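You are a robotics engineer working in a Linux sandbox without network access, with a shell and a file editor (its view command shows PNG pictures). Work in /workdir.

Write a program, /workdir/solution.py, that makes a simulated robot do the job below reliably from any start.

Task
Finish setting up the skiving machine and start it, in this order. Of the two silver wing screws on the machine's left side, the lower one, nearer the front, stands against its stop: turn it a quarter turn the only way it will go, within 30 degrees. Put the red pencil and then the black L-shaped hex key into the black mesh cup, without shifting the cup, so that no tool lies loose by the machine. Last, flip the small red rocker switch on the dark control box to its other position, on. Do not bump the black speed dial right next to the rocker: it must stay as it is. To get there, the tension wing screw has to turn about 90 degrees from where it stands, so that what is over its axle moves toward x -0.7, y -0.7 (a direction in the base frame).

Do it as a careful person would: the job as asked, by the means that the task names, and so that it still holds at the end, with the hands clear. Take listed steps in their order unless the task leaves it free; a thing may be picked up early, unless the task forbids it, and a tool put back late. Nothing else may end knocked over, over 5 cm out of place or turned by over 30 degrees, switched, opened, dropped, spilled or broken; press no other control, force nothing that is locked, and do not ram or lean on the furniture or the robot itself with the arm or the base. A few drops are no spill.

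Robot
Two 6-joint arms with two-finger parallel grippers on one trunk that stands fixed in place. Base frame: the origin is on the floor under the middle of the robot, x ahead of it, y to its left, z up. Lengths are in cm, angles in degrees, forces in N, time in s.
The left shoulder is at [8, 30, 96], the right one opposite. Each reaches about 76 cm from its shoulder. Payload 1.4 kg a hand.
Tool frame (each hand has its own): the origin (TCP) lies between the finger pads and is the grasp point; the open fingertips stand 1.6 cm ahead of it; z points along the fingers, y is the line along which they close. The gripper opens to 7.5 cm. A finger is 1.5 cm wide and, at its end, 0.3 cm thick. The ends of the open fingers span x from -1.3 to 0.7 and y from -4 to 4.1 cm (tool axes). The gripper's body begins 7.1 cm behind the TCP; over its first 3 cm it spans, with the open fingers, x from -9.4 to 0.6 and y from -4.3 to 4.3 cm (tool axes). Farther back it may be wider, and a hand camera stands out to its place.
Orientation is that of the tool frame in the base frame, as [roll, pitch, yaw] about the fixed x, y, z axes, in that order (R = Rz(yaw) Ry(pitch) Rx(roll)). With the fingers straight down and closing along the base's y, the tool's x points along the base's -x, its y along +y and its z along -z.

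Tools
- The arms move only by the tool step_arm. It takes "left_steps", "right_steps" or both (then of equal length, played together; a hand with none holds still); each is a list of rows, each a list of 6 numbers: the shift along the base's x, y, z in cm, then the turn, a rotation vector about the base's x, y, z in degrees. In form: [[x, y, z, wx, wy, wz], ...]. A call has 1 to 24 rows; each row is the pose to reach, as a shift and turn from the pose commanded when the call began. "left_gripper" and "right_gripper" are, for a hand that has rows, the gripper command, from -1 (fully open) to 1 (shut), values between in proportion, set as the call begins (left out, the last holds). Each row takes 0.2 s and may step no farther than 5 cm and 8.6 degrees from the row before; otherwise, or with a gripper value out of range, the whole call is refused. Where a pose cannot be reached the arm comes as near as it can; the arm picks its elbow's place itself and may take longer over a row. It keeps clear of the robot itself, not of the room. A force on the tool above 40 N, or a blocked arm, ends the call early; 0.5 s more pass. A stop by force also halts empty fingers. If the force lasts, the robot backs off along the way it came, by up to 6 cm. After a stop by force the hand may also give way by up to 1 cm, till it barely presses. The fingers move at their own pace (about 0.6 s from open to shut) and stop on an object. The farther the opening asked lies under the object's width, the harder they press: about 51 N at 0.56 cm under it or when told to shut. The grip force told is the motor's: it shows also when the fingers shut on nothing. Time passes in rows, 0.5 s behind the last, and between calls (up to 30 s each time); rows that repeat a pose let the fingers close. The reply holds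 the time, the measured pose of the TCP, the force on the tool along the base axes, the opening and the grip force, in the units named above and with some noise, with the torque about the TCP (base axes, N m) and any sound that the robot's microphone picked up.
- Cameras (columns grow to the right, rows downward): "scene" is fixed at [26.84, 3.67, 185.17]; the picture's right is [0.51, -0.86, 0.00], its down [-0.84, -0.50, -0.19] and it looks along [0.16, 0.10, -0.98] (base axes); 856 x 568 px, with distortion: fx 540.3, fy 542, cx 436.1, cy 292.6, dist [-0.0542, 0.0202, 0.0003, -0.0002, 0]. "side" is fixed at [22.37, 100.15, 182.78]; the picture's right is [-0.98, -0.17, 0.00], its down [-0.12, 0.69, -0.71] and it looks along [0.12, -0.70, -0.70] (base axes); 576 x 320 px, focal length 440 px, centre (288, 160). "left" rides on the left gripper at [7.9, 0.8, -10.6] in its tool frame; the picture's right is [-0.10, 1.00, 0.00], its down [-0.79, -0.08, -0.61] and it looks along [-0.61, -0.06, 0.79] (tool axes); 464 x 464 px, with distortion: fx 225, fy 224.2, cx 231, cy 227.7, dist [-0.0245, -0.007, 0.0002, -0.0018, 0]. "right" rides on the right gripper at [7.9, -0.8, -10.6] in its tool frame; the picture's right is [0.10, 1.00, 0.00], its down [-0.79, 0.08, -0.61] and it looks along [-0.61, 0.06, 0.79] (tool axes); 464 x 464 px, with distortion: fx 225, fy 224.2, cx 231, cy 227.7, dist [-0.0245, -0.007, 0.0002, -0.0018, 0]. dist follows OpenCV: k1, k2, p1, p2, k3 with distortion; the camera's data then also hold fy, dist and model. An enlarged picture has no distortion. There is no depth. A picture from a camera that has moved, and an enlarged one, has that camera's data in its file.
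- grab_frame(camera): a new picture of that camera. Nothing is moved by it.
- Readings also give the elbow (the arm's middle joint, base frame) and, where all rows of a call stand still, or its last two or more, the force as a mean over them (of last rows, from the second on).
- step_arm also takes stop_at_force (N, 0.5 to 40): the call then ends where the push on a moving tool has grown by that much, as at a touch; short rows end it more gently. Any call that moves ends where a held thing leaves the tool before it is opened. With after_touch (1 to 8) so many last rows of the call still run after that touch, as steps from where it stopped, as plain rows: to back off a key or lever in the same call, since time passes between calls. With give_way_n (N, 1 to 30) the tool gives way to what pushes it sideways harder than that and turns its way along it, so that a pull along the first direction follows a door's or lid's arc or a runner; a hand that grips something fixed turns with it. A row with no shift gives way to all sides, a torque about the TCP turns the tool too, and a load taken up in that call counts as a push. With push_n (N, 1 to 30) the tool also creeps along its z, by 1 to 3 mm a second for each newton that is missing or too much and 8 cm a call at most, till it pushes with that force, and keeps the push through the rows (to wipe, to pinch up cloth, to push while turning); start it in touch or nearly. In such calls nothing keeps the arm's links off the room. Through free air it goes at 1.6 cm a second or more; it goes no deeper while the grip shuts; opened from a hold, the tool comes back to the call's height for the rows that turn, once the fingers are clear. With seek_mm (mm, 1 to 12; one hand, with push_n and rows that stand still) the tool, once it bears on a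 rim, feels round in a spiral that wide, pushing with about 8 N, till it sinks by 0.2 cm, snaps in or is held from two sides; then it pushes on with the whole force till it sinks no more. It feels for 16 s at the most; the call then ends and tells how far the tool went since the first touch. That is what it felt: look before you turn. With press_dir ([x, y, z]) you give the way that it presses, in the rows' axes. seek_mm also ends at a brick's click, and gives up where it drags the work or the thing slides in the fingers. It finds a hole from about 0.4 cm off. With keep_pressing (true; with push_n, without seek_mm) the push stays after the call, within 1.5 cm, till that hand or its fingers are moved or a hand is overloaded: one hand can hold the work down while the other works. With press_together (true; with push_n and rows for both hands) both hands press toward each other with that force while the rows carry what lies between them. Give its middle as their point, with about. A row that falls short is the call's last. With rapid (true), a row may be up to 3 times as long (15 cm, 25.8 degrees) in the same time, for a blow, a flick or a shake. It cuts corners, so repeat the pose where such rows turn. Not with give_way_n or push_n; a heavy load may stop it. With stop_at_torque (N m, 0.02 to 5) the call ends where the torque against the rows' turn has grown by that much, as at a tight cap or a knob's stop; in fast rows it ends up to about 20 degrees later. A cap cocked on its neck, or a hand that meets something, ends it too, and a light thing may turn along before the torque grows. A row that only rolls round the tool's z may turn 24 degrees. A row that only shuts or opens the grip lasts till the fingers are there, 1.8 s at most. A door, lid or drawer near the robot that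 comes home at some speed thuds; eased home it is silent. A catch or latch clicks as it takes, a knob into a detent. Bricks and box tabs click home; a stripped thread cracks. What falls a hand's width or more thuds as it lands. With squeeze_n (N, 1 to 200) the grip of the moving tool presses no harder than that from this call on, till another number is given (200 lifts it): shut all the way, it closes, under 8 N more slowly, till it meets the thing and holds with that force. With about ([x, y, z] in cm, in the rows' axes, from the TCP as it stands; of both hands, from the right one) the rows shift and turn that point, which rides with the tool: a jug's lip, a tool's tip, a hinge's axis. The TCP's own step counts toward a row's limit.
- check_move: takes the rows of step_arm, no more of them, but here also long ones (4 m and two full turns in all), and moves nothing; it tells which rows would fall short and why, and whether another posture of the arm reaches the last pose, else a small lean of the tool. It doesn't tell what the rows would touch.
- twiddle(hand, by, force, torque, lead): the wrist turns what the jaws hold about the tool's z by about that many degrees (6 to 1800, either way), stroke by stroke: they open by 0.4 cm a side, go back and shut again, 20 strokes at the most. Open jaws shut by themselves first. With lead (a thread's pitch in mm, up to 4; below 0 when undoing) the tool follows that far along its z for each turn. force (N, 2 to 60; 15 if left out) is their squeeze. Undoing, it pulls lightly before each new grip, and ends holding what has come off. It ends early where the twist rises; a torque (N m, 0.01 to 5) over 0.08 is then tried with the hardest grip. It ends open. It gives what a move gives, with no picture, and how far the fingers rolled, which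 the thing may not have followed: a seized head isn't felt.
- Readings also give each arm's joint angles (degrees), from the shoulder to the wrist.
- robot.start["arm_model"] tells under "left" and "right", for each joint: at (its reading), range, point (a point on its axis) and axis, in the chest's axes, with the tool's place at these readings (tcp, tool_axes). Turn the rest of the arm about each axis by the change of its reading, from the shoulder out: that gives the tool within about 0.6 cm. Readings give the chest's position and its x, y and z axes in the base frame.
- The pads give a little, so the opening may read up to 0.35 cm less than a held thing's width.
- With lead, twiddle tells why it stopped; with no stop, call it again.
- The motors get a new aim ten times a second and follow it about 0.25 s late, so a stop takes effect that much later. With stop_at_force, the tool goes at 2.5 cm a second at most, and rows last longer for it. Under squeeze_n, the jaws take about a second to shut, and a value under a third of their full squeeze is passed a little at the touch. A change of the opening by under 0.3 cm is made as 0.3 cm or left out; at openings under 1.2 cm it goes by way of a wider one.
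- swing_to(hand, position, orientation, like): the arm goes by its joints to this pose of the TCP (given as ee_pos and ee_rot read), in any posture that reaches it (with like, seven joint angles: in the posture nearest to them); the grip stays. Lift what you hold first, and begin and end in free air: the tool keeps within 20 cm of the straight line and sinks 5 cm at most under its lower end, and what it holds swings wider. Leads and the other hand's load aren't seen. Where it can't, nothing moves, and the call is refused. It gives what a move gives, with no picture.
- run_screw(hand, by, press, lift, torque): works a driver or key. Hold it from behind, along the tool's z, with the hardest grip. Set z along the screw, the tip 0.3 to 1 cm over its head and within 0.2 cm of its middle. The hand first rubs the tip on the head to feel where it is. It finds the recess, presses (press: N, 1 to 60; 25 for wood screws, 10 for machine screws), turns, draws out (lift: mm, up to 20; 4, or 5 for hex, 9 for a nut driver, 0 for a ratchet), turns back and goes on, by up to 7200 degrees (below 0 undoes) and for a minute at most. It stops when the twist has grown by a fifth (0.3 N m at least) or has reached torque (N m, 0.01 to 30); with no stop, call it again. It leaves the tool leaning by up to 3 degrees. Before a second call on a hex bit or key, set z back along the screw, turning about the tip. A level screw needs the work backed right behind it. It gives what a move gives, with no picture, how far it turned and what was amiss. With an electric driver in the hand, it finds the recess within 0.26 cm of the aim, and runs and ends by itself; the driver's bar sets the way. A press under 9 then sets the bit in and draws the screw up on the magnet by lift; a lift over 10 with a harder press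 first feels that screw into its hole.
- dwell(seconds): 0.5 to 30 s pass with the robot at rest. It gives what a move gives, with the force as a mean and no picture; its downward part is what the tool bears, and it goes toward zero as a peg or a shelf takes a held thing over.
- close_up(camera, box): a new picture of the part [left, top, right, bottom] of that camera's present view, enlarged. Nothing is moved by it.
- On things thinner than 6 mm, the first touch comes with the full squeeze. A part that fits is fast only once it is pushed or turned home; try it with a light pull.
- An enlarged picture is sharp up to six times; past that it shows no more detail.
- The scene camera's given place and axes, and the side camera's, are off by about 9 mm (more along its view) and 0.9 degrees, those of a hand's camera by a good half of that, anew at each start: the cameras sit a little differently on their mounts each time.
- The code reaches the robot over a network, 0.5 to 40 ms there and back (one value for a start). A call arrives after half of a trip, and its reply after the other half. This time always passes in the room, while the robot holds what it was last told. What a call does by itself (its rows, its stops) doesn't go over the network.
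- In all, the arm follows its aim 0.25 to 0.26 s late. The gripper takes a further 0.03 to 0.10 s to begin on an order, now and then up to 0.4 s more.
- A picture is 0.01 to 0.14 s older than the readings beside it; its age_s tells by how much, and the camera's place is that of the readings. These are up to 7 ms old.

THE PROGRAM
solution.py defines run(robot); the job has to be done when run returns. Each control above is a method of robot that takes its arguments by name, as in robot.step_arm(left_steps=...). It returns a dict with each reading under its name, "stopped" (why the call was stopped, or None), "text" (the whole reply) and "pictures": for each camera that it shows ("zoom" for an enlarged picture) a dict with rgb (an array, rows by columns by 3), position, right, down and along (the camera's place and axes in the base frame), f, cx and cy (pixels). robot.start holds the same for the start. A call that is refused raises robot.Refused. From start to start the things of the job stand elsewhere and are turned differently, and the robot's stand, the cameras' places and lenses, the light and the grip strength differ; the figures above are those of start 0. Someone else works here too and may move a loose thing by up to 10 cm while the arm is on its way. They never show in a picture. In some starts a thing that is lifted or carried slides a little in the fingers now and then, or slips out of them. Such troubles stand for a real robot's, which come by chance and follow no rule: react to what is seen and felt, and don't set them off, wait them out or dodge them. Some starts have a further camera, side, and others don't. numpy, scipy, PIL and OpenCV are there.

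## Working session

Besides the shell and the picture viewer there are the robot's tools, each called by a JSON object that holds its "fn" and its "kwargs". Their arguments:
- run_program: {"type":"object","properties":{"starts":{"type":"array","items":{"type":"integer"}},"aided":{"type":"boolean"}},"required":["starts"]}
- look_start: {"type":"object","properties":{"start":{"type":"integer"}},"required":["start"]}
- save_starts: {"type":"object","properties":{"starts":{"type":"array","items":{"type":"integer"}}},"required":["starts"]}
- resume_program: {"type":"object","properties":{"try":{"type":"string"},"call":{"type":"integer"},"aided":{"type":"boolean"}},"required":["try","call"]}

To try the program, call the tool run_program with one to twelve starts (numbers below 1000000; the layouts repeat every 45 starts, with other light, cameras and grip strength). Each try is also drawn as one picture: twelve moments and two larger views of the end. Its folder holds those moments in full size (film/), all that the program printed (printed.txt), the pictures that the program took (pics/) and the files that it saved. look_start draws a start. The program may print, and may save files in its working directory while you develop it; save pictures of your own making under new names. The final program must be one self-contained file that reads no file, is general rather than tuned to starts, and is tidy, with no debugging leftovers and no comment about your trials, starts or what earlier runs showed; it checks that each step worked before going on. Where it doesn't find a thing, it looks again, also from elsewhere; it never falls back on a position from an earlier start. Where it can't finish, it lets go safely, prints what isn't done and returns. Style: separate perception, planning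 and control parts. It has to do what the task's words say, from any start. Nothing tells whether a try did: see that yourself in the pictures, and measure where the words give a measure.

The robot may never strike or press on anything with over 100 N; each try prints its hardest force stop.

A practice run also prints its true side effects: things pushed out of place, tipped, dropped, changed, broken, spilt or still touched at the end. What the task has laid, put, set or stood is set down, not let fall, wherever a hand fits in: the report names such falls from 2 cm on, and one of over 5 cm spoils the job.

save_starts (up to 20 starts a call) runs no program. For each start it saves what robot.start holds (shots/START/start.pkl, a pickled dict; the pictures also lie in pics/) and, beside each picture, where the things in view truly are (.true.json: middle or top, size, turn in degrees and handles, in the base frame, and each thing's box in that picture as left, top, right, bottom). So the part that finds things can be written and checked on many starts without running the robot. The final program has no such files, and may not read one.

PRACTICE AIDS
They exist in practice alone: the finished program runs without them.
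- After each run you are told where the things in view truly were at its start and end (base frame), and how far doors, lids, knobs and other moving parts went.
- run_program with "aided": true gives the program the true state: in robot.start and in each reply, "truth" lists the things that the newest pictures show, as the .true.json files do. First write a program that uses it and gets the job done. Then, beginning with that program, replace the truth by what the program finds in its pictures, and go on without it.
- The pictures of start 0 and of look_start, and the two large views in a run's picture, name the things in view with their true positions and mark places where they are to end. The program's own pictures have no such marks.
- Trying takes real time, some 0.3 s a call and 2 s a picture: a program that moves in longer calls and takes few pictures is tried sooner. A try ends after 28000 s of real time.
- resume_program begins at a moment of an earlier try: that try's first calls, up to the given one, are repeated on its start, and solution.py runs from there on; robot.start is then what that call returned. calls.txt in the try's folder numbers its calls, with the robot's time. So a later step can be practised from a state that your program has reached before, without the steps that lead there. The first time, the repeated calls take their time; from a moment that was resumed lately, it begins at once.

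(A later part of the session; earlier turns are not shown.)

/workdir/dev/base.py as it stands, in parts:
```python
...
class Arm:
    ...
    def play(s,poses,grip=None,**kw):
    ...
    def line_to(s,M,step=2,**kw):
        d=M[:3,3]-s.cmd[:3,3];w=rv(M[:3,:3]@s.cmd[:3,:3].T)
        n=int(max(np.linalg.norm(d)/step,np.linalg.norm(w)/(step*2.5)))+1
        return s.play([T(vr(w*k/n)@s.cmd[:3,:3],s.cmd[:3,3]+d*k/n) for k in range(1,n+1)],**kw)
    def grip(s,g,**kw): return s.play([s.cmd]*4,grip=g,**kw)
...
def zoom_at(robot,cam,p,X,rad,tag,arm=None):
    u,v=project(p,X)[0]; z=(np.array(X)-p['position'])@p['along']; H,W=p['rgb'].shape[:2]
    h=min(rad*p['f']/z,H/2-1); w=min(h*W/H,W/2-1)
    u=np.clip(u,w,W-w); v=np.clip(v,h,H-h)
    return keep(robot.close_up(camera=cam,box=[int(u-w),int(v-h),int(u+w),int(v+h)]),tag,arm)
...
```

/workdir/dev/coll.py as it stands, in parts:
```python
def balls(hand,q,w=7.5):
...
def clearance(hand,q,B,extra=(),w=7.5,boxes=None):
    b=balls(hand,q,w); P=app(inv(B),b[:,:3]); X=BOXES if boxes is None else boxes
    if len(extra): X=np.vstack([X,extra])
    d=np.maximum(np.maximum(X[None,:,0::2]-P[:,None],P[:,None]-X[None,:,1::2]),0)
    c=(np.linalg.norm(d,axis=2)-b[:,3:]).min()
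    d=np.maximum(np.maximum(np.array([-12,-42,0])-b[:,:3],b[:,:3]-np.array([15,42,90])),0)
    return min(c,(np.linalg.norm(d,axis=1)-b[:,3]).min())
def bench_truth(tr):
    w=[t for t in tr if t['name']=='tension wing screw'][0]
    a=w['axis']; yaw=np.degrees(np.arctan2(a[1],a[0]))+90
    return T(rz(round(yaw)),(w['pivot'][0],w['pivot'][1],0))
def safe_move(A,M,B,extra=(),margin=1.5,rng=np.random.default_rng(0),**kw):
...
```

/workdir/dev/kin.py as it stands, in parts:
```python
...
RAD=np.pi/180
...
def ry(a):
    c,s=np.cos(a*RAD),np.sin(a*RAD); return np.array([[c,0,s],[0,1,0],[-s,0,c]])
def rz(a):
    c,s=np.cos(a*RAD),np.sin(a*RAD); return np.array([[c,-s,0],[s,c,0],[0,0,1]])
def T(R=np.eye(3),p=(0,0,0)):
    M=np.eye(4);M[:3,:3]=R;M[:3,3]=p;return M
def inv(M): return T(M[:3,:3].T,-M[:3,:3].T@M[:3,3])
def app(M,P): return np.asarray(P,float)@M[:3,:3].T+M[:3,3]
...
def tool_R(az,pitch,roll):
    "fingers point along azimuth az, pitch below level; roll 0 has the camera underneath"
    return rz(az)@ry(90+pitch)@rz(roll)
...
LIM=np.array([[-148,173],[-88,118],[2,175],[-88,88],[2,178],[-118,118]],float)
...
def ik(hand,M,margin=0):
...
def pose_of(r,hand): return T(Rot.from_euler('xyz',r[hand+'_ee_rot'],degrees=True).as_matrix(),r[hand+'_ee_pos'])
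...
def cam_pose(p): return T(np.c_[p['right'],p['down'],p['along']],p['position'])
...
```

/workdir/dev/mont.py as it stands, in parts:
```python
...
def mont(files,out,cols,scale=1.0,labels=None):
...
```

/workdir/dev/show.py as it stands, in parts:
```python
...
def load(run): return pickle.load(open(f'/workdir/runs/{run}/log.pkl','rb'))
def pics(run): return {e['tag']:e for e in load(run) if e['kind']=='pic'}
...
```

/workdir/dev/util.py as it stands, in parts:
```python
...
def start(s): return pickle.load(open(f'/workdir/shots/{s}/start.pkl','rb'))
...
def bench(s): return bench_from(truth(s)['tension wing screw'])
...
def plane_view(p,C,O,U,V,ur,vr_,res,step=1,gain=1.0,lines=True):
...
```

View /workdir/v/a.png

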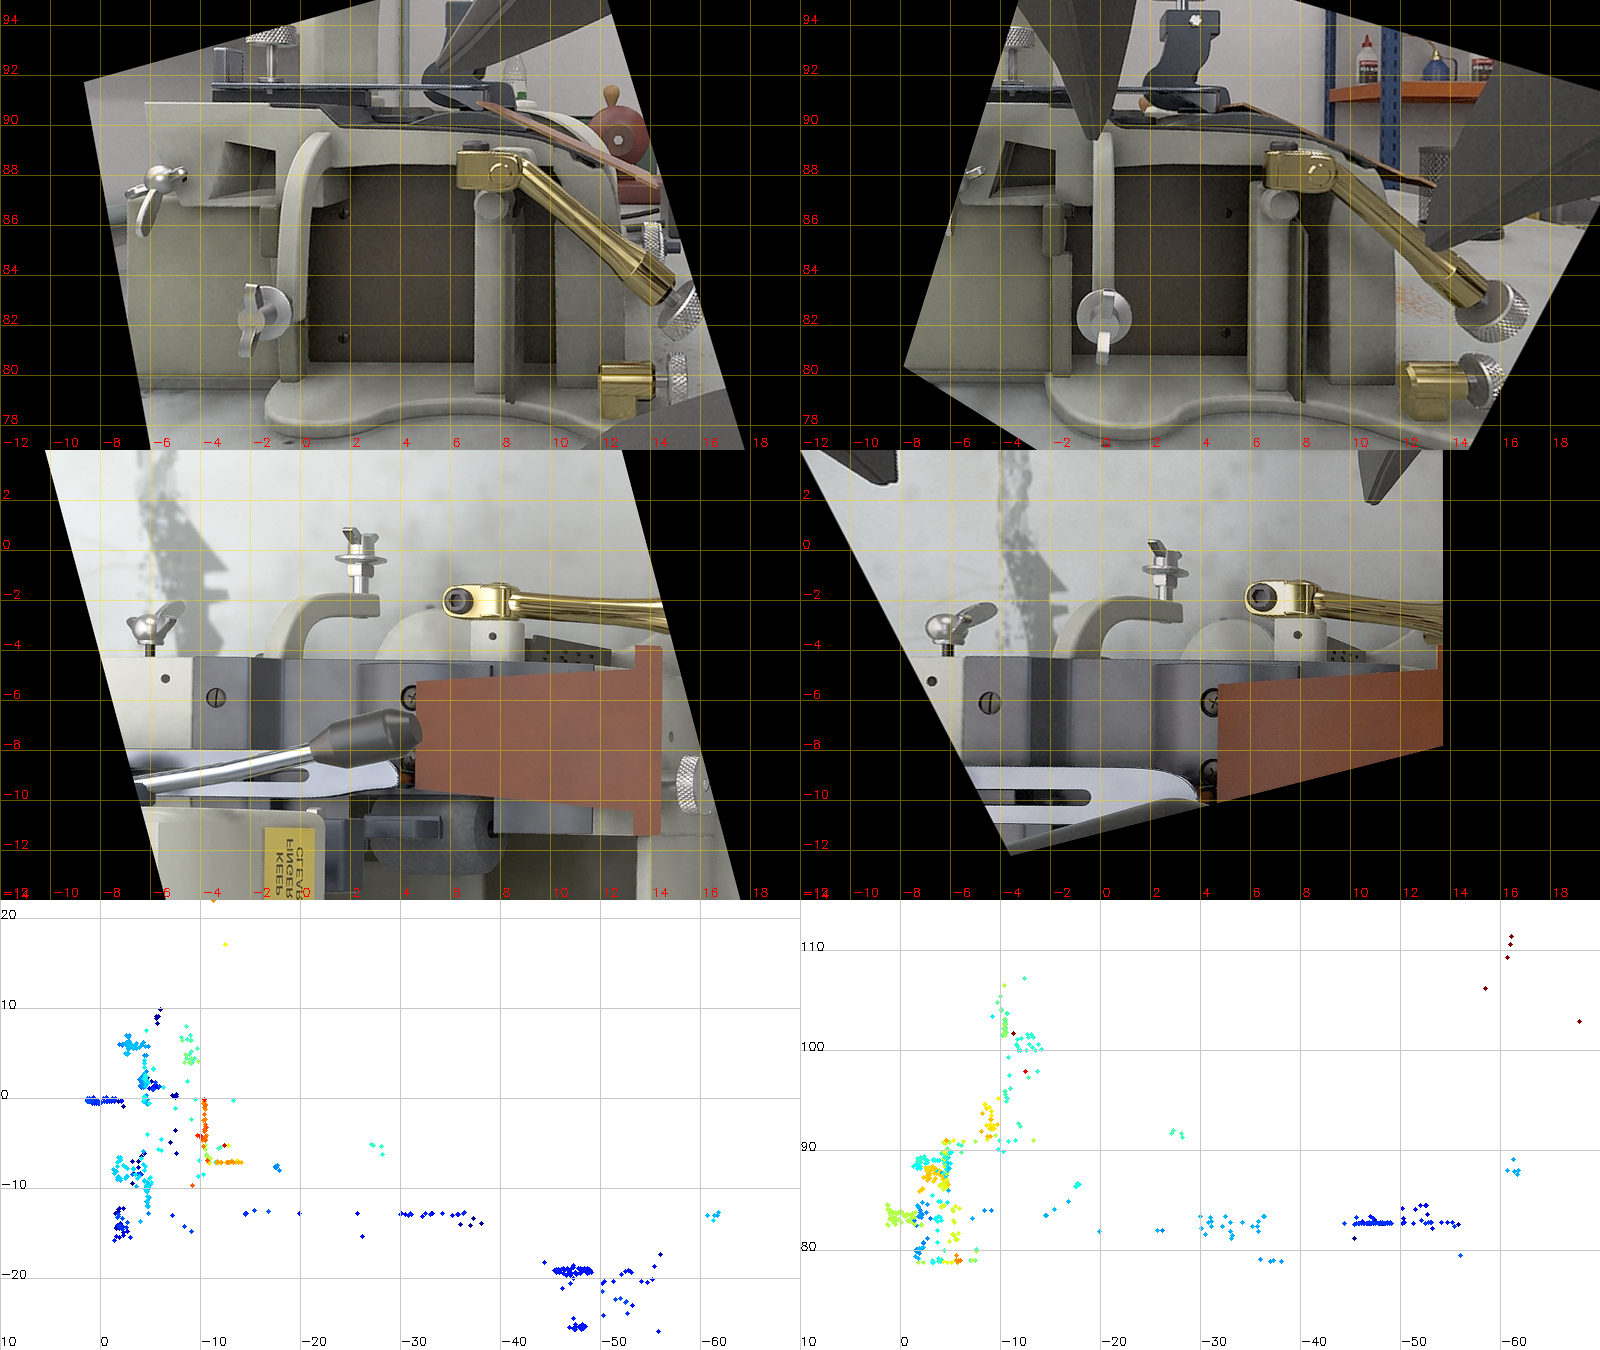

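```bash
cd /workdir; cat > dev/coll2.py <<'E'
BOXES=np.array([[-59.5,25,-88,72,0,78.4],[-14,24,-46,-4.3,78,88.5],[-9,24,-46,-4.3,78,91.5],[-17.5,-13,-30,-7,78,85.5],[-9.3,-6,-4.4,-1.2,87,89.5],[-12,-8.5,-3.2,-1.3,84.5,88.5],[-16.5,-12,-4.2,-1.1,78,85.5],
 [-1,1,-4.4,-1.25,82.3,90],[4.5,7.5,-4.4,-1.5,85,89],[-16,3,-5,.5,78,79],[-7.5,12,-24,-10,88,108],[-14,-3,-11,-6.5,101.5,106],[-27,-17,-57,-44,78,85],
 [-1,9,8.5,52,78,82.5],[8,16,8,36,78,90],[6,20,38,54,78,106],[-20,12,54,80,78,110],[22,60,-100,100,78,200],[-32,0,-90,-60,78,97]],float)
E
python3 - <<'E'
from sys import path; path.insert(0,'dev')
from util import *
exec(open('dev/coll.py').read()); exec(open('dev/coll2.py').read())
def wing_pose(beta,pe,ahead=.3,y=.3):
    z=np.array([np.sin(beta*RAD)*np.cos(pe*RAD),-np.cos(beta*RAD),-np.sin(beta*RAD)*np.sin(pe*RAD)])
    yv=-np.array([np.sin(pe*RAD),0,np.cos(pe*RAD)]); x=np.cross(yv,z)
    if x[1]>0: yv=-yv;x=-x
    R=np.c_[x,yv,z]; return T(R,np.array([0,y,83.3])-ahead*z)
for s in (8,1,0,22,14):
    B=bench(s); print('start',s)
    for beta in (85,80,75,70,65,60,55,50):
        o=[]
        for pe in range(5,61,5):
            q=ik('left',B@wing_pose(beta,pe))
            if q is None or q[2]<14: o.append('     -    ');continue
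            b=balls('left',q,3.5)[4:];P=app(inv(B),b[:,:3]);X=BOXES
            d=np.maximum(np.maximum(X[None,:,0::2]-P[:,None],P[:,None]-X[None,:,1::2]),0)
            c=(np.linalg.norm(d,axis=2)-b[:,3:]);o.append(f'{c.min():4.1f}/{q[2]:3.0f}{"*" if np.min(np.minimum(q-LIM[:,0],LIM[:,1]-q))<4 else " "} ')
        if s in(8,1) or beta in(75,65,55): print(beta,''.join(o))
E
```

```text
start 8
85 -2.2/ 62  -2.2/ 63  -2.2/ 62  -2.2/ 60  -2.2/ 57  -1.8/ 51  -0.8/ 42  -0.9/ 26       -         -         -         -    
80 -2.2/ 61  -2.2/ 62  -2.2/ 61  -2.2/ 59  -2.2/ 56  -1.5/ 50  -0.5/ 42  -0.4/ 25       -         -         -         -    
75 -2.2/ 59  -2.2/ 60  -2.2/ 59  -2.2/ 57  -2.2/ 53  -1.3/ 48  -0.2/ 39  -0.0/ 20       -         -         -         -    
70 -2.2/ 55  -2.2/ 56  -1.7/ 56  -1.7/ 54  -1.7/ 50  -0.9/ 44   0.1/ 35       -         -         -         -         -    
65 -2.2/ 51  -2.2/ 52  -1.5/ 51  -0.4/ 49  -0.6/ 45  -0.5/ 39   0.2/ 27       -         -         -         -         -    
60 -2.2/ 44  -2.2/ 45  -1.5/ 45  -0.3/ 42  -0.4/ 38  -0.3/ 29       -         -         -         -         -         -    
55 -1.5/ 34  -1.5/ 36  -1.4/ 35  -1.2/ 32  -1.0/ 24       -         -         -         -         -         -         -    
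50      -         -         -         -         -         -         -         -         -         -         -         -    
start 1
85 -2.2/ 67  -2.2/ 68  -2.2/ 68  -2.2/ 66  -2.2/ 62  -1.8/ 57  -0.8/ 50  -0.9/ 39       -         -         -         -    
80 -2.2/ 66  -2.2/ 66  -2.2/ 66  -2.2/ 64  -2.2/ 61  -1.5/ 56  -0.5/ 49  -0.4/ 37       -         -         -         -    
75 -2.2/ 63  -2.2/ 64  -2.2/ 63  -2.2/ 61  -2.2/ 58  -1.3/ 53  -0.2/ 46  -0.0/ 34       -         -         -         -    
70 -2.2/ 59  -2.2/ 60  -1.7/ 60  -1.7/ 58  -1.7/ 54  -0.9/ 49   0.1/ 41   0.4/ 26       -         -         -         -    
65 -2.2/ 54  -2.2/ 55  -1.5/ 55  -0.4/ 53  -0.6/ 49  -0.5/ 43   0.2/ 34       -         -         -         -         -    
60 -2.2/ 47  -2.2/ 48  -1.5/ 48  -0.3/ 46  -0.4/ 42  -0.3/ 34       -         -         -         -         -         -    
55 -1.5/ 38  -1.5/ 39  -1.4/ 39  -1.2/ 36  -1.0/ 29       -         -         -         -         -         -         -    
50      -    -1.5/ 20  -1.5/ 16       -         -         -         -         -         -         -         -         -    
start 0
75 -2.2/122* -2.2/123  -2.2/124  -2.2/123  -2.2/122  -1.3/120  -0.2/117  -0.0/114  -0.5/110  -0.3/105   0.4/100   1.1/ 95  
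65 -2.2/120* -2.2/121  -1.5/121  -0.4/121  -0.6/120  -0.5/118   0.2/116   0.9/113   0.8/109   0.9/105   1.2/101   1.3/ 95  
55 -1.5/116  -1.5/116  -1.4/117  -1.2/116  -1.0/116  -0.8/114  -0.6/112  -0.4/110  -0.3/107  -0.2/103  -0.1/ 99   0.0/ 94  
start 22
75 -2.2/110  -2.2/111  -2.2/111  -2.2/110  -2.2/109  -1.3/106  -0.2/103  -0.0/ 99  -0.5/ 94  -0.3/ 88   0.4/ 82   1.1/ 74  
65 -2.2/103  -2.2/104  -1.5/104  -0.4/103  -0.6/101  -0.5/ 98   0.2/ 95   0.9/ 91   0.8/ 86   0.9/ 80   1.2/ 73   1.3/ 66  
55 -1.5/ 95  -1.5/ 95  -1.4/ 95  -1.2/ 94  -1.0/ 92  -0.8/ 89  -0.6/ 85  -0.4/ 80  -0.3/ 75  -0.2/ 69  -0.1/ 62   0.0/ 53  
start 14
75 -2.2/115  -2.2/116  -2.2/116  -2.2/115  -2.2/114  -1.3/112  -0.2/108  -0.0/105  -0.5/100  -0.3/ 95   0.4/ 89   1.1/ 82  
65 -2.2/110  -2.2/110  -1.5/111  -0.4/110  -0.6/108  -0.5/106   0.2/103   0.9/100   0.8/ 95   0.9/ 90   1.2/ 84   1.3/ 78  
55 -1.5/102  -1.5/103  -1.4/103  -1.2/102  -1.0/101  -0.8/ 99  -0.6/ 96  -0.4/ 92  -0.3/ 88  -0.2/ 83  -0.1/ 78   0.0/ 71  
```

```bash
cd /workdir; python3 - <<'E'
from sys import path; path.insert(0,'dev')
from util import *
S=pickle.load(open('dev/sfm1.pkl','rb'));X=S['X'];C=S['C'];P=pics('006_start0')
th={}
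for e in P.values():
    for t in e['truth']: th[t['name'],tuple(t['centre'])]=t
I=inv(bench(0))
for (n,c),t in sorted(th.items()):
    if 'brown' not in n: print(n,app(I,c).round(1),t.get('size',''),t['yaw']-45 if 'yaw' in t else '',end='; ')
ims=[]
def mark(im,ur,vr_,res,z):
    for (n,c),t in th.items():
        if 'size' in t and abs(c[2]-z)<.6:
            c=app(I,c);R=rz(t['yaw']-45);s=np.array(t['size'])/2
            Q=np.array([c+R@[a*s[0],b*s[1],0] for a,b in((1,1),(1,-1),(-1,-1),(-1,1))])
            cv2.polylines(im,[np.int32(np.c_[(-Q[:,1]-ur[0])/res,(vr_[1]-Q[:,0])/res]*16)],True,(0,255,0),1,cv2.LINE_AA,4)
    return im
for t,ur,vr_ in(('sd0',(-22,10),(-36,-14)),('m5f',(-40,8),(-34,-1)),('sc0',(20,52),(-34,-12)),('m0f',(-18,30),(-40,-7))):
    res=(ur[1]-ur[0])/800
    ims.append(mark(plane_view(P[t]['pic'],C[t],(0,0,78.15),(0,-1,0),(1,0,0),ur,vr_,res,4,gain=1.2,lines=False),ur,vr_,res,78.2))
mont(ims,'v/a.png',2)
E
```

```text
bare spindle [ -5.9 -16.9  84.6]  ; bench brush [-29.  -72.3  79.8] [28.4, 3.6, 7.8] -90.0; black leather [-4.1 23.1 78.4]  ; burnisher switch [-21.4 -75.   81.7]  ; burnishing wheel [-12.9 -65.8  87.5]  ; chestnut leather offcut [-25.8 -35.   78.1] [3.5, 1.6, 0.2] -140.0; chestnut leather pocket [-16.3  13.5  78.4] [5.3, 3.4, 0.1] -97.0; chestnut trial strip [-24.9   2.5  78.1] [3.6, 11.0, 0.1] -94.0; edge guide [ 0.8 -9.5 91.8]  ; emery roller [ -6.1 -11.5  88.7]  ; foot lift lever [ -8.6  -9.3 103.7]  ; guide clamp screw [ 4.5 -9.5 93.9]  ; hand wheel [ -5.9 -41.9  84.6]  ; hex key [-45.7 -19.6  78.2] [9.5, 3.6, 0.5] -41.0; pen pot [-41.6 -43.1  82.9] [8.0, 8.0, 9.8] 112.0; pencil [-41.1  -2.9  78.4] [17.2, 0.8, 0.8] -97.0; presser foot [ -4.7 -12.2  95.3]  ; rear wing screw [ 5.9 -3.5 87.3]  ; roller height knob [-14.7  -2.7  80.1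]  ; roller tilt knob [-15.   -2.7  82.9]  ; skived tan pocket [-6.4 13.  78.4] [5.3, 3.4, 0.1] 99.0; skiver switch [-22.7 -47.3  83.1]  ; skiving machine cord [  1.6 -56.9  78.6]  ; small knurled knob [-13.9  -9.6  83.9]  ; speed dial [-22.8 -52.4  83.4]  ; spindle feed knob [-15.1 -25.5  80.8]  ; tan leather offcut [-27.2  -7.   78.1] [2.3, 1.3, 0.2] -60.0; tan leather pocket [-26.4  13.1  78.4] [5.3, 3.4, 0.1] -86.0; tan leather pocket [-10.2  -7.9  89.2] [5.3, 3.4, 0.1] -90.0; tension wing screw [-0.  -0.4 83.3]  ; thickness dial [ -1.1 -13.2 108. ]  ; wax tin [ 5.7 14.  79.3] [7.6, 7.6, 2.6] -90.0; wide knurled knob [-14.7 -19.8  81.3]  ; 
```

View /workdir/v/a.png

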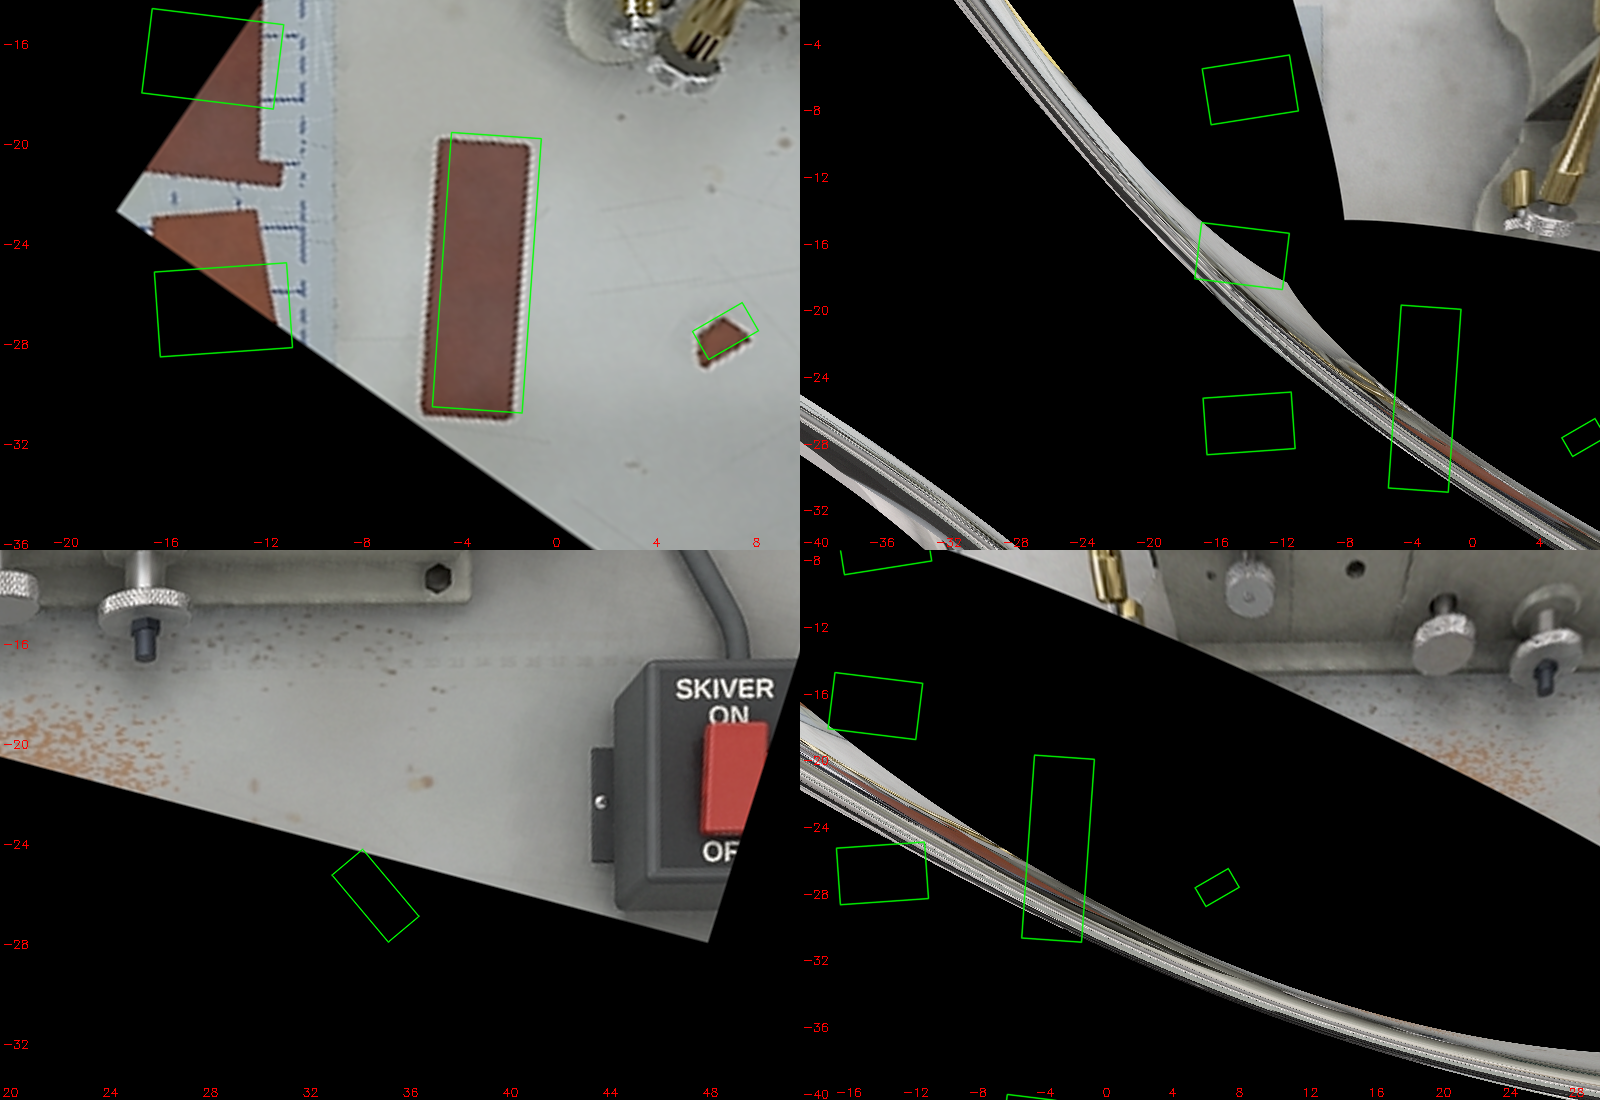

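```bash
cd /workdir; python3 - <<'E'
from sys import path; path.insert(0,'dev')
from util import *
S=pickle.load(open('dev/sfm1.pkl','rb'))
R=rz(-.4)
f=lambda X:((np.array(X)-(-.1,.37,78))/1.014)@R.T+(0,0,78)
print(f([-22.75,-47.6,82.9]))
S['C']={k:T(R@c[:3,:3],f(c[:3,3])) for k,c in S['C'].items()};S['X']=f(S['X']);pickle.dump(S,open('dev/sfm2.pkl','wb'))
E
cat > dev/e3.py <<'E'
def main(robot):
    B=bench_truth(robot.start['truth'])
    L=Arm(robot,'left'); sc=robot.start['pictures']['scene']; rng=np.random.default_rng(0)
    L.line_to(T(p=(0,0,5))@L.cmd)
    for name,ax,sg in (('y',1,1),('x',0,1),('xm',0,-1)):
        best=None
        for i in range(3000):
            P=np.array([45,20,100])+rng.uniform(-8,8,3); d=sc['position']-P; d/=np.linalg.norm(d)
            z=np.cross(d,rng.normal(size=3)); z/=np.linalg.norm(z)
            R=np.c_[sg*d,np.cross(z,sg*d),z] if ax==0 else np.c_[np.cross(d,z),d,z]
            M=T(R,P-R@np.array([-2,0,-6])); q=ik('left',M,5)
            if q is not None and q[2]>20 and clearance('left',q,B)>3: best=M;break
        if best is None: print('none',name); continue
        safe_move(L,best,B)
        for g in (-1,1):
            L.grip(g); zoom_at(robot,'scene',sc,app(L.pose,(-1,0,-9)),16,f'{name}{g}',L)
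    safe_move(L,T(tool_R(0,90,0),(38,28,82)),B,margin=0); L.grip(1)
    def pr(t): print(t,np.round(L.cmd[:3,3],2),L.r['left_ee_pos'],L.r['left_force'],L.r.get('left_mean force'),L.r['stopped'])
    pr('above')
    for k in range(9):
        L.line_to(T(p=(0,0,-.7))@L.cmd); L.play([L.cmd]*3); pr(k)
    L.line_to(T(p=(0,0,7))@L.cmd); pr('up')
    L.line_to(T(p=(0,0,-6))@L.cmd,step=.5,stop_at_force=5); pr('touch'); print(L.r['text'][-420:])
    L.play([L.cmd]*2); pr('hold')
    L.line_to(T(p=(0,0,5))@L.cmd); pr('up')
E
cat dev/kin.py dev/base.py dev/coll.py dev/e3.py > solution.py
```

```text
[-22.67 -47.15  82.83]
```

{"fn": "run_program", "kwargs": {"starts": [4], "aided": true}}

```text
start 4: the program ran to its end; ended at 53 s after 41 calls; force stops 0; side effects: none; picture: runs/007_start4/film.png
truly, at the start (base frame, cm): tension wing screw middle [75.9, 14.5, 83.3], turned to -180.0 degrees (shut -180.0, open 180.0); pencil middle [28.5, 15.3, 78.4], turned -128.0 degrees; pen pot middle [32.0, -12.1, 82.9], turned -1.0 degrees; hex key middle [21.9, -0.6, 78.2], turned 14.0 degrees; skiver switch middle [53.2, -32.3, 83.1], turned to 9.0 degrees (shut 9.0, open -9.0); speed dial middle [53.0, -37.4, 83.4], turned to -45.0 degrees (shut -45.0, open 45.0); brown leather middle [46.4, 27.8, 78.4], turned to -0.0 degrees (shut 0.0, open 80.0); tan leather pocket middle [49.5, 28.0, 78.4], turned -86.0 degrees; brown leather middle [52.5, 28.2, 78.4], turned to -0.0 degrees (shut 0.0, open 80.0); chestnut leather offcut middle [48.4, -20.0, 78.1], turned -140.0 degrees; brown leather middle [56.5, 28.9, 78.4], turned to -0.0 degrees (shut 0.0, open 80.0); chestnut trial strip middle [51.0, 17.5, 78.1], turned -94.0 degrees; chestnut leather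 pocket middle [59.5, 28.5, 78.4], turned -97.0 degrees; brown leather middle [62.5, 28.1, 78.4], turned to -0.0 degrees (shut 0.0, open 80.0); tan leather offcut middle [46.9, 8.0, 78.1], turned -60.0 degrees; roller tilt knob middle [60.9, 12.3, 82.9], turned to 0.0 degrees (shut -180.0, open 180.0)
truly, at the end (base frame, cm): tension wing screw middle [75.9, 14.5, 83.3], turned to -180.0 degrees (shut -180.0, open 180.0); pencil middle [28.5, 15.3, 78.4], turned -128.0 degrees; pen pot middle [32.0, -12.1, 82.9], turned -1.0 degrees; hex key middle [21.9, -0.6, 78.2], turned 14.0 degrees; skiver switch middle [53.2, -32.3, 83.1], turned to 9.0 degrees (shut 9.0, open -9.0); speed dial middle [53.0, -37.4, 83.4], turned to -45.0 degrees (shut -45.0, open 45.0); brown leather middle [46.4, 27.8, 78.4], turned to -0.0 degrees (shut 0.0, open 80.0); tan leather pocket middle [49.5, 28.0, 78.4], turned -86.0 degrees; brown leather middle [52.5, 28.2, 78.4], turned to -0.0 degrees (shut 0.0, open 80.0); chestnut leather offcut middle [48.4, -20.0, 78.1], turned -140.0 degrees; chestnut trial strip middle [51.0, 17.5, 78.1], turned -94.0 degrees; brown leather middle [56.5, 28.9, 78.4], turned to -0.0 degrees (shut 0.0, open 80.0); chestnut leather pocket middle [59.5, 28.5, 78.4], turned -97.0 degrees; tan leather offcut middle [46.9, 8.0, 78.1], turned -60.0 degrees; brown leather middle [62.5, 28.1, 78.4], turned to -0.0 degrees (shut 0.0, open 80.0); roller tilt knob middle [60.9, 12.3, 82.9], turned to 0.0 degrees (shut -180.0, open 180.0)
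truly, parts that move: tension wing screw turns from -180 (shut) to 180 (open) degrees: -180 at the start, -180 to -180 on the way, -180 at the end; skiver switch turns from 9 (shut) to -9 (open) degrees: 9 at the start, 9 to 9 on the way, 9 at the end; speed dial turns from -45 (shut) to 45 (open) degrees: -45 at the start, -45 to -45 on the way, -45 at the end; brown leather turns from 0 (shut) to 80 (open) degrees: -0 at the start, -0 to -0 on the way, -0 at the end; brown leather turns from 0 (shut) to 80 (open) degrees: -0 at the start, -0 to -0 on the way, -0 at the end; brown leather turns from 0 (shut) to 80 (open) degrees: -0 at the start, -0 to -0 on the way, -0 at the end; brown leather turns from 0 (shut) to 80 (open) degrees: -0 at the start, -0 to -0 on the way, -0 at the end; roller tilt knob turns from -180 (shut) to 180 (open) degrees: 0 at the start, 0 to 0 on the way, 0 at the end
above [38. 28. 82.] [37.94, 28.01, 82.15] [-4.3, -0.2, 0.7] [-4.02, -0.61, 0.45] None
0 [38.  28.  81.3] [38.15, 27.96, 81.68] [0.1, -0.8, 2.0] [-0.45, -0.35, 1.57] None
1 [38.  28.  80.6] [38.3, 27.97, 80.96] [0.0, 0.0, 2.0] [-0.21, -0.38, 1.71] None
2 [38.  28.  79.9] [38.26, 27.98, 80.29] [-1.4, -0.1, 0.9] [-0.96, -0.13, 1.64] None
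3 [38.  28.  79.2] [38.27, 27.95, 79.6] [-0.4, 0.0, 1.5] [0.01, -0.13, 1.64] None
4 [38.  28.  78.5] [38.27, 27.97, 79.53] [-0.5, -0.9, 6.7] [0.14, -0.28, 6.44] None
5 [38.  28.  77.8] [38.27, 27.99, 79.51] [-0.4, -0.6, 11.4] [0.18, -0.47, 10.44] None
6 [38.  28.  77.1] [38.25, 27.97, 79.5] [-1.1, 0.4, 14.0] [-1.21, -0.28, 15.12] None
7 [38.  28.  76.4] [38.25, 27.96, 79.47] [-1.6, 0.2, 18.7] [-2.69, 0.31, 18.52] None
8 [38.  28.  75.7] [38.25, 27.96, 79.45] [-3.4, -0.5, 22.4] [-3.35, 0.28, 22.22] None
up [38.  28.  82.7] [37.69, 28.05, 82.22] [1.0, -0.5, -2.3] None None
STOP stopped in row 10 (left hand): the force on the tool changed by as much as was asked; the commanded pose now lies on the row's line, as far along as the tool got
touch [38.  28.  76.7] [38.07, 27.97, 79.58] [-2.6, 0.2, 0.0] None stopped in row 10 (left hand): the force on the tool changed by as much as was asked; the commanded pose now lies on the row's line, as far along as the tool got
ight_joint angles: [0.0, 26.7, 0.0, 93.6, 59.5, 90.4, -0.3]
right_elbow: [19.92, -30.0, 119.6]
left joints allow a turn about the tool's z of: [120.0, -120.0]
chest position: [-0.0, 0.01, 95.99]
chest axes: [[1.0, 0.0, 0.0], [0.0, 1.0, 0.0], [0.0, 0.0, 1.0]]
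stopped in row 10 (left hand): the force on the tool changed by as much as was asked; the commanded pose now lies on the row's line, as far along as the tool got
hold [38.  28.  76.7] [38.07, 27.96, 79.58] [1.0, 0.0, -0.2] [1.07, -0.1, -0.02] None
up [38.  28.  81.7] [37.67, 28.02, 84.17] [-2.9, -0.2, -2.7] None None
```

```bash
cd /workdir; python3 - <<'E'
from sys import path; path.insert(0,'dev')
from util import *
P=pics('007_start4'); ims=[]
for t,e in P.items():
    C=inv(pose_of(e['r'],'left'))@cam_pose(e['pic']); print(t,C[:3,3])
    if t[0]=='y': ims.append(plane_view(e['pic'],C,(0,0,0),(1,0,0),(0,0,-1),(-14,13),(-4,24),.045,2,gain=2))
    else: ims.append(plane_view(e['pic'],C,(0,0,0),(0,1,0),(0,0,-1),(-12,12),(-4,24),.045,2,gain=2))
mont([ims[0],ims[1],ims[2],ims[3],ims[4],ims[5]][:6],'v/a.png',3)
E
```

```text
y-1 [-1.99 73.16 -6.42]
y1 [-1.99 73.16 -6.42]
x-1 [73.18  0.17 -6.2 ]
x1 [73.18  0.13 -6.1 ]
xm-1 [-65.04   0.49  -6.52]
xm1 [-65.01   0.2   -6.41]
```

View /workdir/v/a.png

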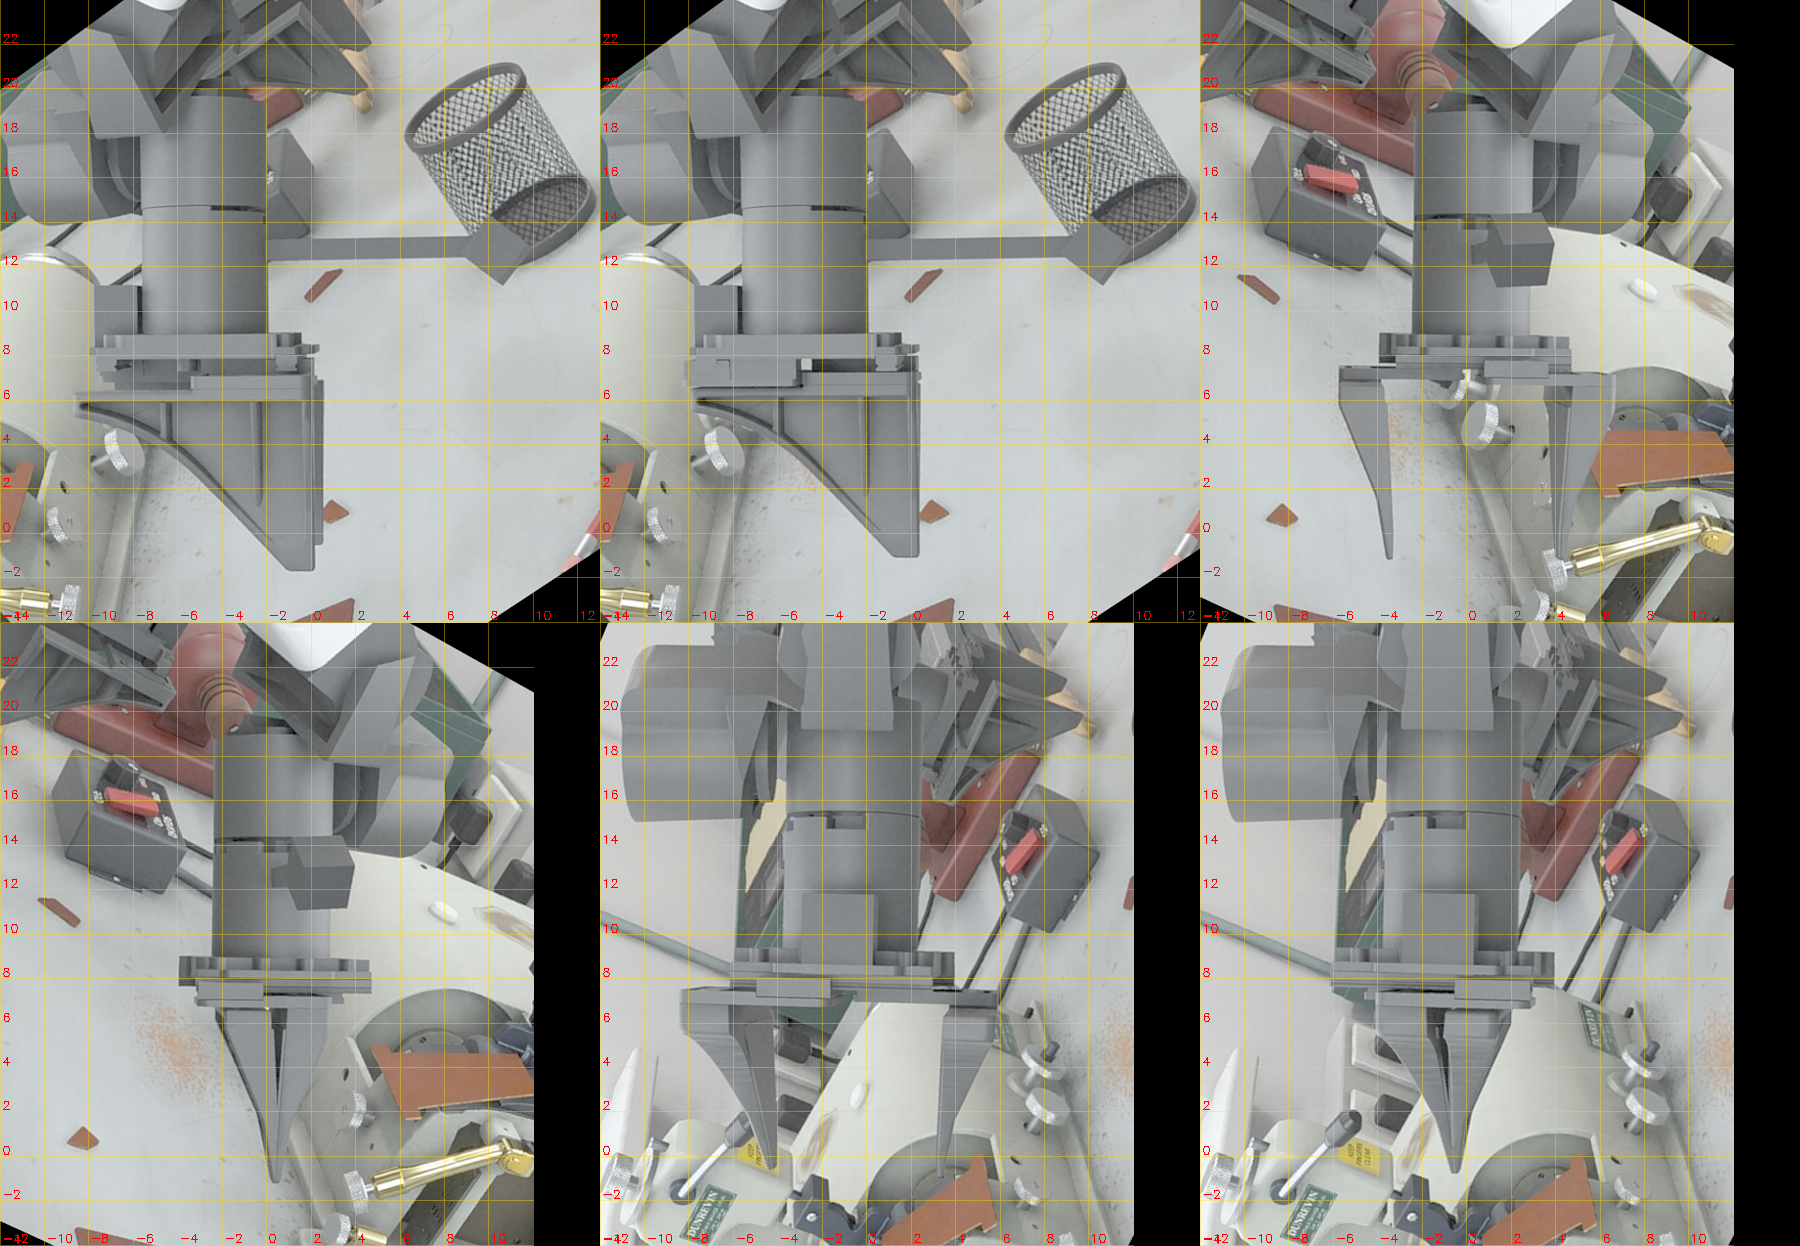

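```bash
cd /workdir; cat > dev/fine.py <<'E'
from util import *
def boxpts(c,s,R=np.eye(3),n=4):
    g=np.linspace(-.5,.5,n);P=np.array([(a,b,d) for a in g for b in g for d in g if max(abs(a),abs(b),abs(d))>.49]);return (P*s)@R.T+c
def grip_pts(w):
    P=[];N=[]
    for z,xm,t in ((1.6,-.5,.3),(.5,-1.5,.45),(-1.2,-3.1,.7),(-3.5,-5.5,1.5),(-5.3,-9.5,2.2),(-7,-9.5,2.4)):
        for x in np.linspace(.65,xm,6):
            for s in(1,-1):
                for y in(w/2,w/2+t): P.append((x,s*y,z));N.append('tip' if z>0 else 'finger')
    b=boxpts((-4.4,0,-7.75),(10,8.6,1.3),n=7);P+=list(b);N+=['body']*len(b)
    b=boxpts((-8.2,0,-9.5),(2.4,3,2));P+=list(b);N+=['body']*len(b)
    b=boxpts((8.9,.9,-12.1),(2.4,2.4,2.4),rz(5.6)@ry(-37.8));P+=list(b);N+=['cam']*len(b)
    b=boxpts((3,.5,-12.2),(10,1,1),rz(4),n=7);P+=list(b);N+=['stick']*len(b)
    b=[(-4.4+2.9*np.cos(a),2.9*np.sin(a),z) for a in np.arange(0,6.28,.5) for z in(-10,-13,-16,-19)];P+=b;N+=['cyl']*len(b)
    return np.array(P),np.array(N)
BX=np.array([[-60,25,-88,5,0,78],[-33,-2,6.5,57,0,78.5],[-9,24,-46,-4.7,78,91],[-12.7,24,-46,-4.7,78,88.5],[-8.8,-6,-4.7,-1.7,87.2,89.3],[-.5,.8,-4.7,-1.6,82.4,90],[-16,3,-5,0,78,79],[2,10,10,18,78,81],[-14.3,-12.5,-11.5,-4.1,87,88.4],[-7.5,12,-24,-10,88,108]])
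CP=[((-8.3,-2.5,88.1),(-14.3,-2.7,83.3),.8),((-15,-2.7,82.9),(-15,-2.7,82.8),1.4),((-12.5,-2.7,80.1),(-14.8,-2.7,80.1),1.3)]
def dist(P):
    d=np.maximum(np.maximum(BX[None,:,0::2]-P[:,None],P[:,None]-BX[None,:,1::2]),0);D=[np.linalg.norm(d,axis=2)]
    for a,b,r in CP:
        a=np.array(a);b=np.array(b);t=np.clip((P-a)@(b-a)/((b-a)@(b-a)),0,1);D.append(np.linalg.norm(P-a-t[:,None]*(b-a),axis=1)[:,None]-r)
    return np.hstack(D)
def wing_pose(beta,gam,pe,pad=(-.15,0,.3),y=-.25):
    R0=tool_R(beta-90,0,-90)
    if R0[1,0]>0: R0=tool_R(beta-90,0,90); 
    R1=R0@rz(gam)
    if R1[2,0]<0: R1=R0@rz(-gam)
    R=ry(pe)@R1
    return T(R,np.array([0,y,83.3])-R@pad)
if __name__=='__main__':
    G,N=grip_pts(3.6)
    for s in (8,22):
      B=bench(s); print('start',s,' pe=',list(range(10,61,5)))
      for gam in (0,10,20,27):
        for beta in (80,72,64,56):
            o=[]
            for pe in range(10,51 if s==8 else 61,5):
                M=wing_pose(beta,gam,pe);q=ik('left',B@M)
                if q is None or q[2]<14: o.append('    -    ');continue
                D=dist(app(M,G));D[N=='tip',5]+=1;i,j=np.unravel_index(D.argmin(),D.shape)
                o.append(f'{D.min():4.1f}{N[i][0]}{j:<2d}{"*" if np.min(np.minimum(q-LIM[:,0],LIM[:,1]-q))<4 or q[2]<25 else " "} ')
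            if s==8 or beta in (72,64): print(f'{gam:2d}',beta,''.join(o))
E
cd dev; python3 fine.py
```

```text
start 8  pe= [10, 15, 20, 25, 30, 35, 40, 45, 50, 55, 60]
 0 80 -0.6s10  -0.2s10   0.0c3    0.0c8    0.0c3    0.0c3    0.4c2 *     -        -    
 0 72 -0.5s10   0.0c8    0.0c8    0.0c8    0.0c8    0.5c3       -        -        -    
 0 64 -0.5c10   0.0c8    0.0c8    0.1c8    0.3c8    1.1c8 *     -        -        -    
 0 56 -0.2c11   0.6c10   1.1b1    1.3f1       -        -        -        -        -    
10 80 -0.3s10   0.0c3    0.0c8    0.0c3    0.5c3    0.4c2    0.4c2       -        -    
10 72  0.0f1    0.0c8    0.0c8    0.0c3    0.9c3    1.3c2    1.2c2       -        -    
10 64  0.0f1    0.0f1    0.0c8    0.3c8    0.6f1    1.0f1       -        -        -    
10 56  0.0f1    0.0f1    0.0f1    0.0f1    0.0f1 *     -        -        -        -    
20 80  0.0f1    0.0f1    0.0f1 *  0.3f1 *  0.6c2 *  0.4c2 *     -        -        -    
20 72  0.0f1    0.0f1    0.0f1    0.0f1 *  0.3f1 *  0.8f1 *  1.4f1 *     -        -    
20 64  0.0f1    0.0f1    0.0f1    0.0f1 *  0.0f1 *  0.1f1 *  0.6f1 *     -        -    
20 56  0.0f1    0.0f1    0.0f1    0.0f1    0.0f1 *     -        -        -        -    
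27 80     -        -        -        -        -        -        -        -        -    
27 72     -        -        -        -        -        -        -        -        -    
27 64     -        -        -        -        -        -        -        -        -    
27 56     -        -        -        -        -        -        -        -        -    
start 22  pe= [10, 15, 20, 25, 30, 35, 40, 45, 50, 55, 60]
 0 72 -0.5s10   0.0c8    0.0c8    0.0c8    0.0c8    0.5c3    1.1f5    1.1f5    1.1f5    1.1f5    1.1f5   
 0 64 -0.5c10   0.0c8    0.0c8    0.1c8    0.3c8    1.1c8    1.3f5    1.3f5    1.3f5    1.3f5    1.3f5   
10 72  0.0f1    0.0c8    0.0c8    0.0c3    0.9c3    1.3c2    1.2c2    1.3c2    1.4f5    1.4f5    1.4f5   
10 64  0.0f1    0.0f1    0.0c8    0.3c8    0.6f1    1.0f1    1.4f1    1.6f5    1.6f5    1.6f5    1.6f5   
20 72  0.0f1    0.0f1    0.0f1    0.0f1    0.3f1    0.8f1    1.4f1    1.7t5    1.6t5    1.5f4    1.3f4   
20 64  0.0f1    0.0f1    0.0f1    0.0f1    0.0f1    0.1f1    0.6f1    1.1f1    1.5t5    1.5t5    1.5t5   
27 72  0.0f1    0.0f1    0.0f1    0.0f1    0.0f1    0.3f1    0.9f1    1.5f4    1.2f4    1.1f4    0.8f4   
27 64  0.0f1    0.0f1    0.0f1    0.0f1    0.0f1    0.0f1    0.2f1    0.8f1    1.3t5    1.3t5    1.4t5   
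```

```bash
cd /workdir/dev; cat > t1.py <<'E'
from fine import *
G,N=grip_pts(3.4); keep=N!='tip'
for s in (8,):
  B=bench(s)
  for roll in (-105,-90,-75,-60,-45,-30,0,30):
    print('roll',roll,'pitch',list(range(10,41,5)))
    for az in (0,-15,-25,-32,-38,-44):
        o=[]
        for p in range(10,41,5):
            R=tool_R(az,p,roll); M=T(R,np.array([0,.1,83.3])-R@(-.1,0,.7));q=ik('left',B@M)
            if q is None or q[2]<17: o.append('     -     ');continue
            D=dist(app(M,G[keep]));i,j=np.unravel_index(D.argmin(),D.shape); y=R[:,1]*np.sign(R[2,1]+1e-9)
            o.append(f'{D.min():4.1f}{N[keep][i][0]}({np.degrees(np.arctan2(y[0],y[2])):3.0f}) ' if D.min()>.3 else '     x     ')
        if any('(' in k for k in o): print(f' {az:3d}',''.join(o))
E
python3 t1.py
```

```text
roll -105 pitch [10, 15, 20, 25, 30, 35, 40]
 -15      x          x          x          x      0.6c( 33)  1.1c( 37)  1.0c( 42) 
 -25      x          x          x          x      0.7c( 33)  1.4c( 38)      -     
 -32      x      0.4f( 21)  1.0f( 25)  1.4c( 29)  1.5c( 33)      -          -     
 -38      x      0.5b( 21)  1.3b( 25)      -          -          -          -     
roll -90 pitch [10, 15, 20, 25, 30, 35, 40]
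 -32      x          x      0.9c( 17)  1.4c( 22)      -          -          -     
 -38  1.2c(  8)  1.5c( 12)  1.8f( 16)      -          -          -          -     
roll -75 pitch [10, 15, 20, 25, 30, 35, 40]
 -25      x          x          x          x      0.3c( 21)      -          -     
 -32      x          x      0.5c(  9)  1.0c( 13)      -          -          -     
 -38  1.3c( -2)  1.5c(  2)  1.7f(  6)      -          -          -          -     
roll -60 pitch [10, 15, 20, 25, 30, 35, 40]
 -25      x          x          x          x      0.4c( 14)      -          -     
 -32  0.4c( -9)  1.0c( -5)  0.8c( -1)  1.1c(  3)      -          -          -     
 -38  0.4c(-13)  1.7c( -9)      -          -          -          -          -     
roll -45 pitch [10, 15, 20, 25, 30, 35, 40]
 -25      x          x      0.9f( -7)  0.8c( -3)      -          -          -     
 -32      x          x      1.2c(-14)  1.4f(-11)      -          -          -     
 -38      x          x      1.2c(-20)      -          -          -          -     
roll -30 pitch [10, 15, 20, 25, 30, 35, 40]
 -25      x          x          x      0.5f(-21)      -          -          -     
 -32      x          x      0.4c(-34)  1.1f(-32)      -          -          -     
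roll 0 pitch [10, 15, 20, 25, 30, 35, 40]
 -25      x          x          x      0.4f( 90)      -          -          -     
 -32      x          x          x      0.5c( 90)      -          -          -     
 -38      x          x          x      0.5c( 90)      -          -          -     
roll 30 pitch [10, 15, 20, 25, 30, 35, 40]
 -44      x          x          x      0.4f( 59)      -          -          -     
```

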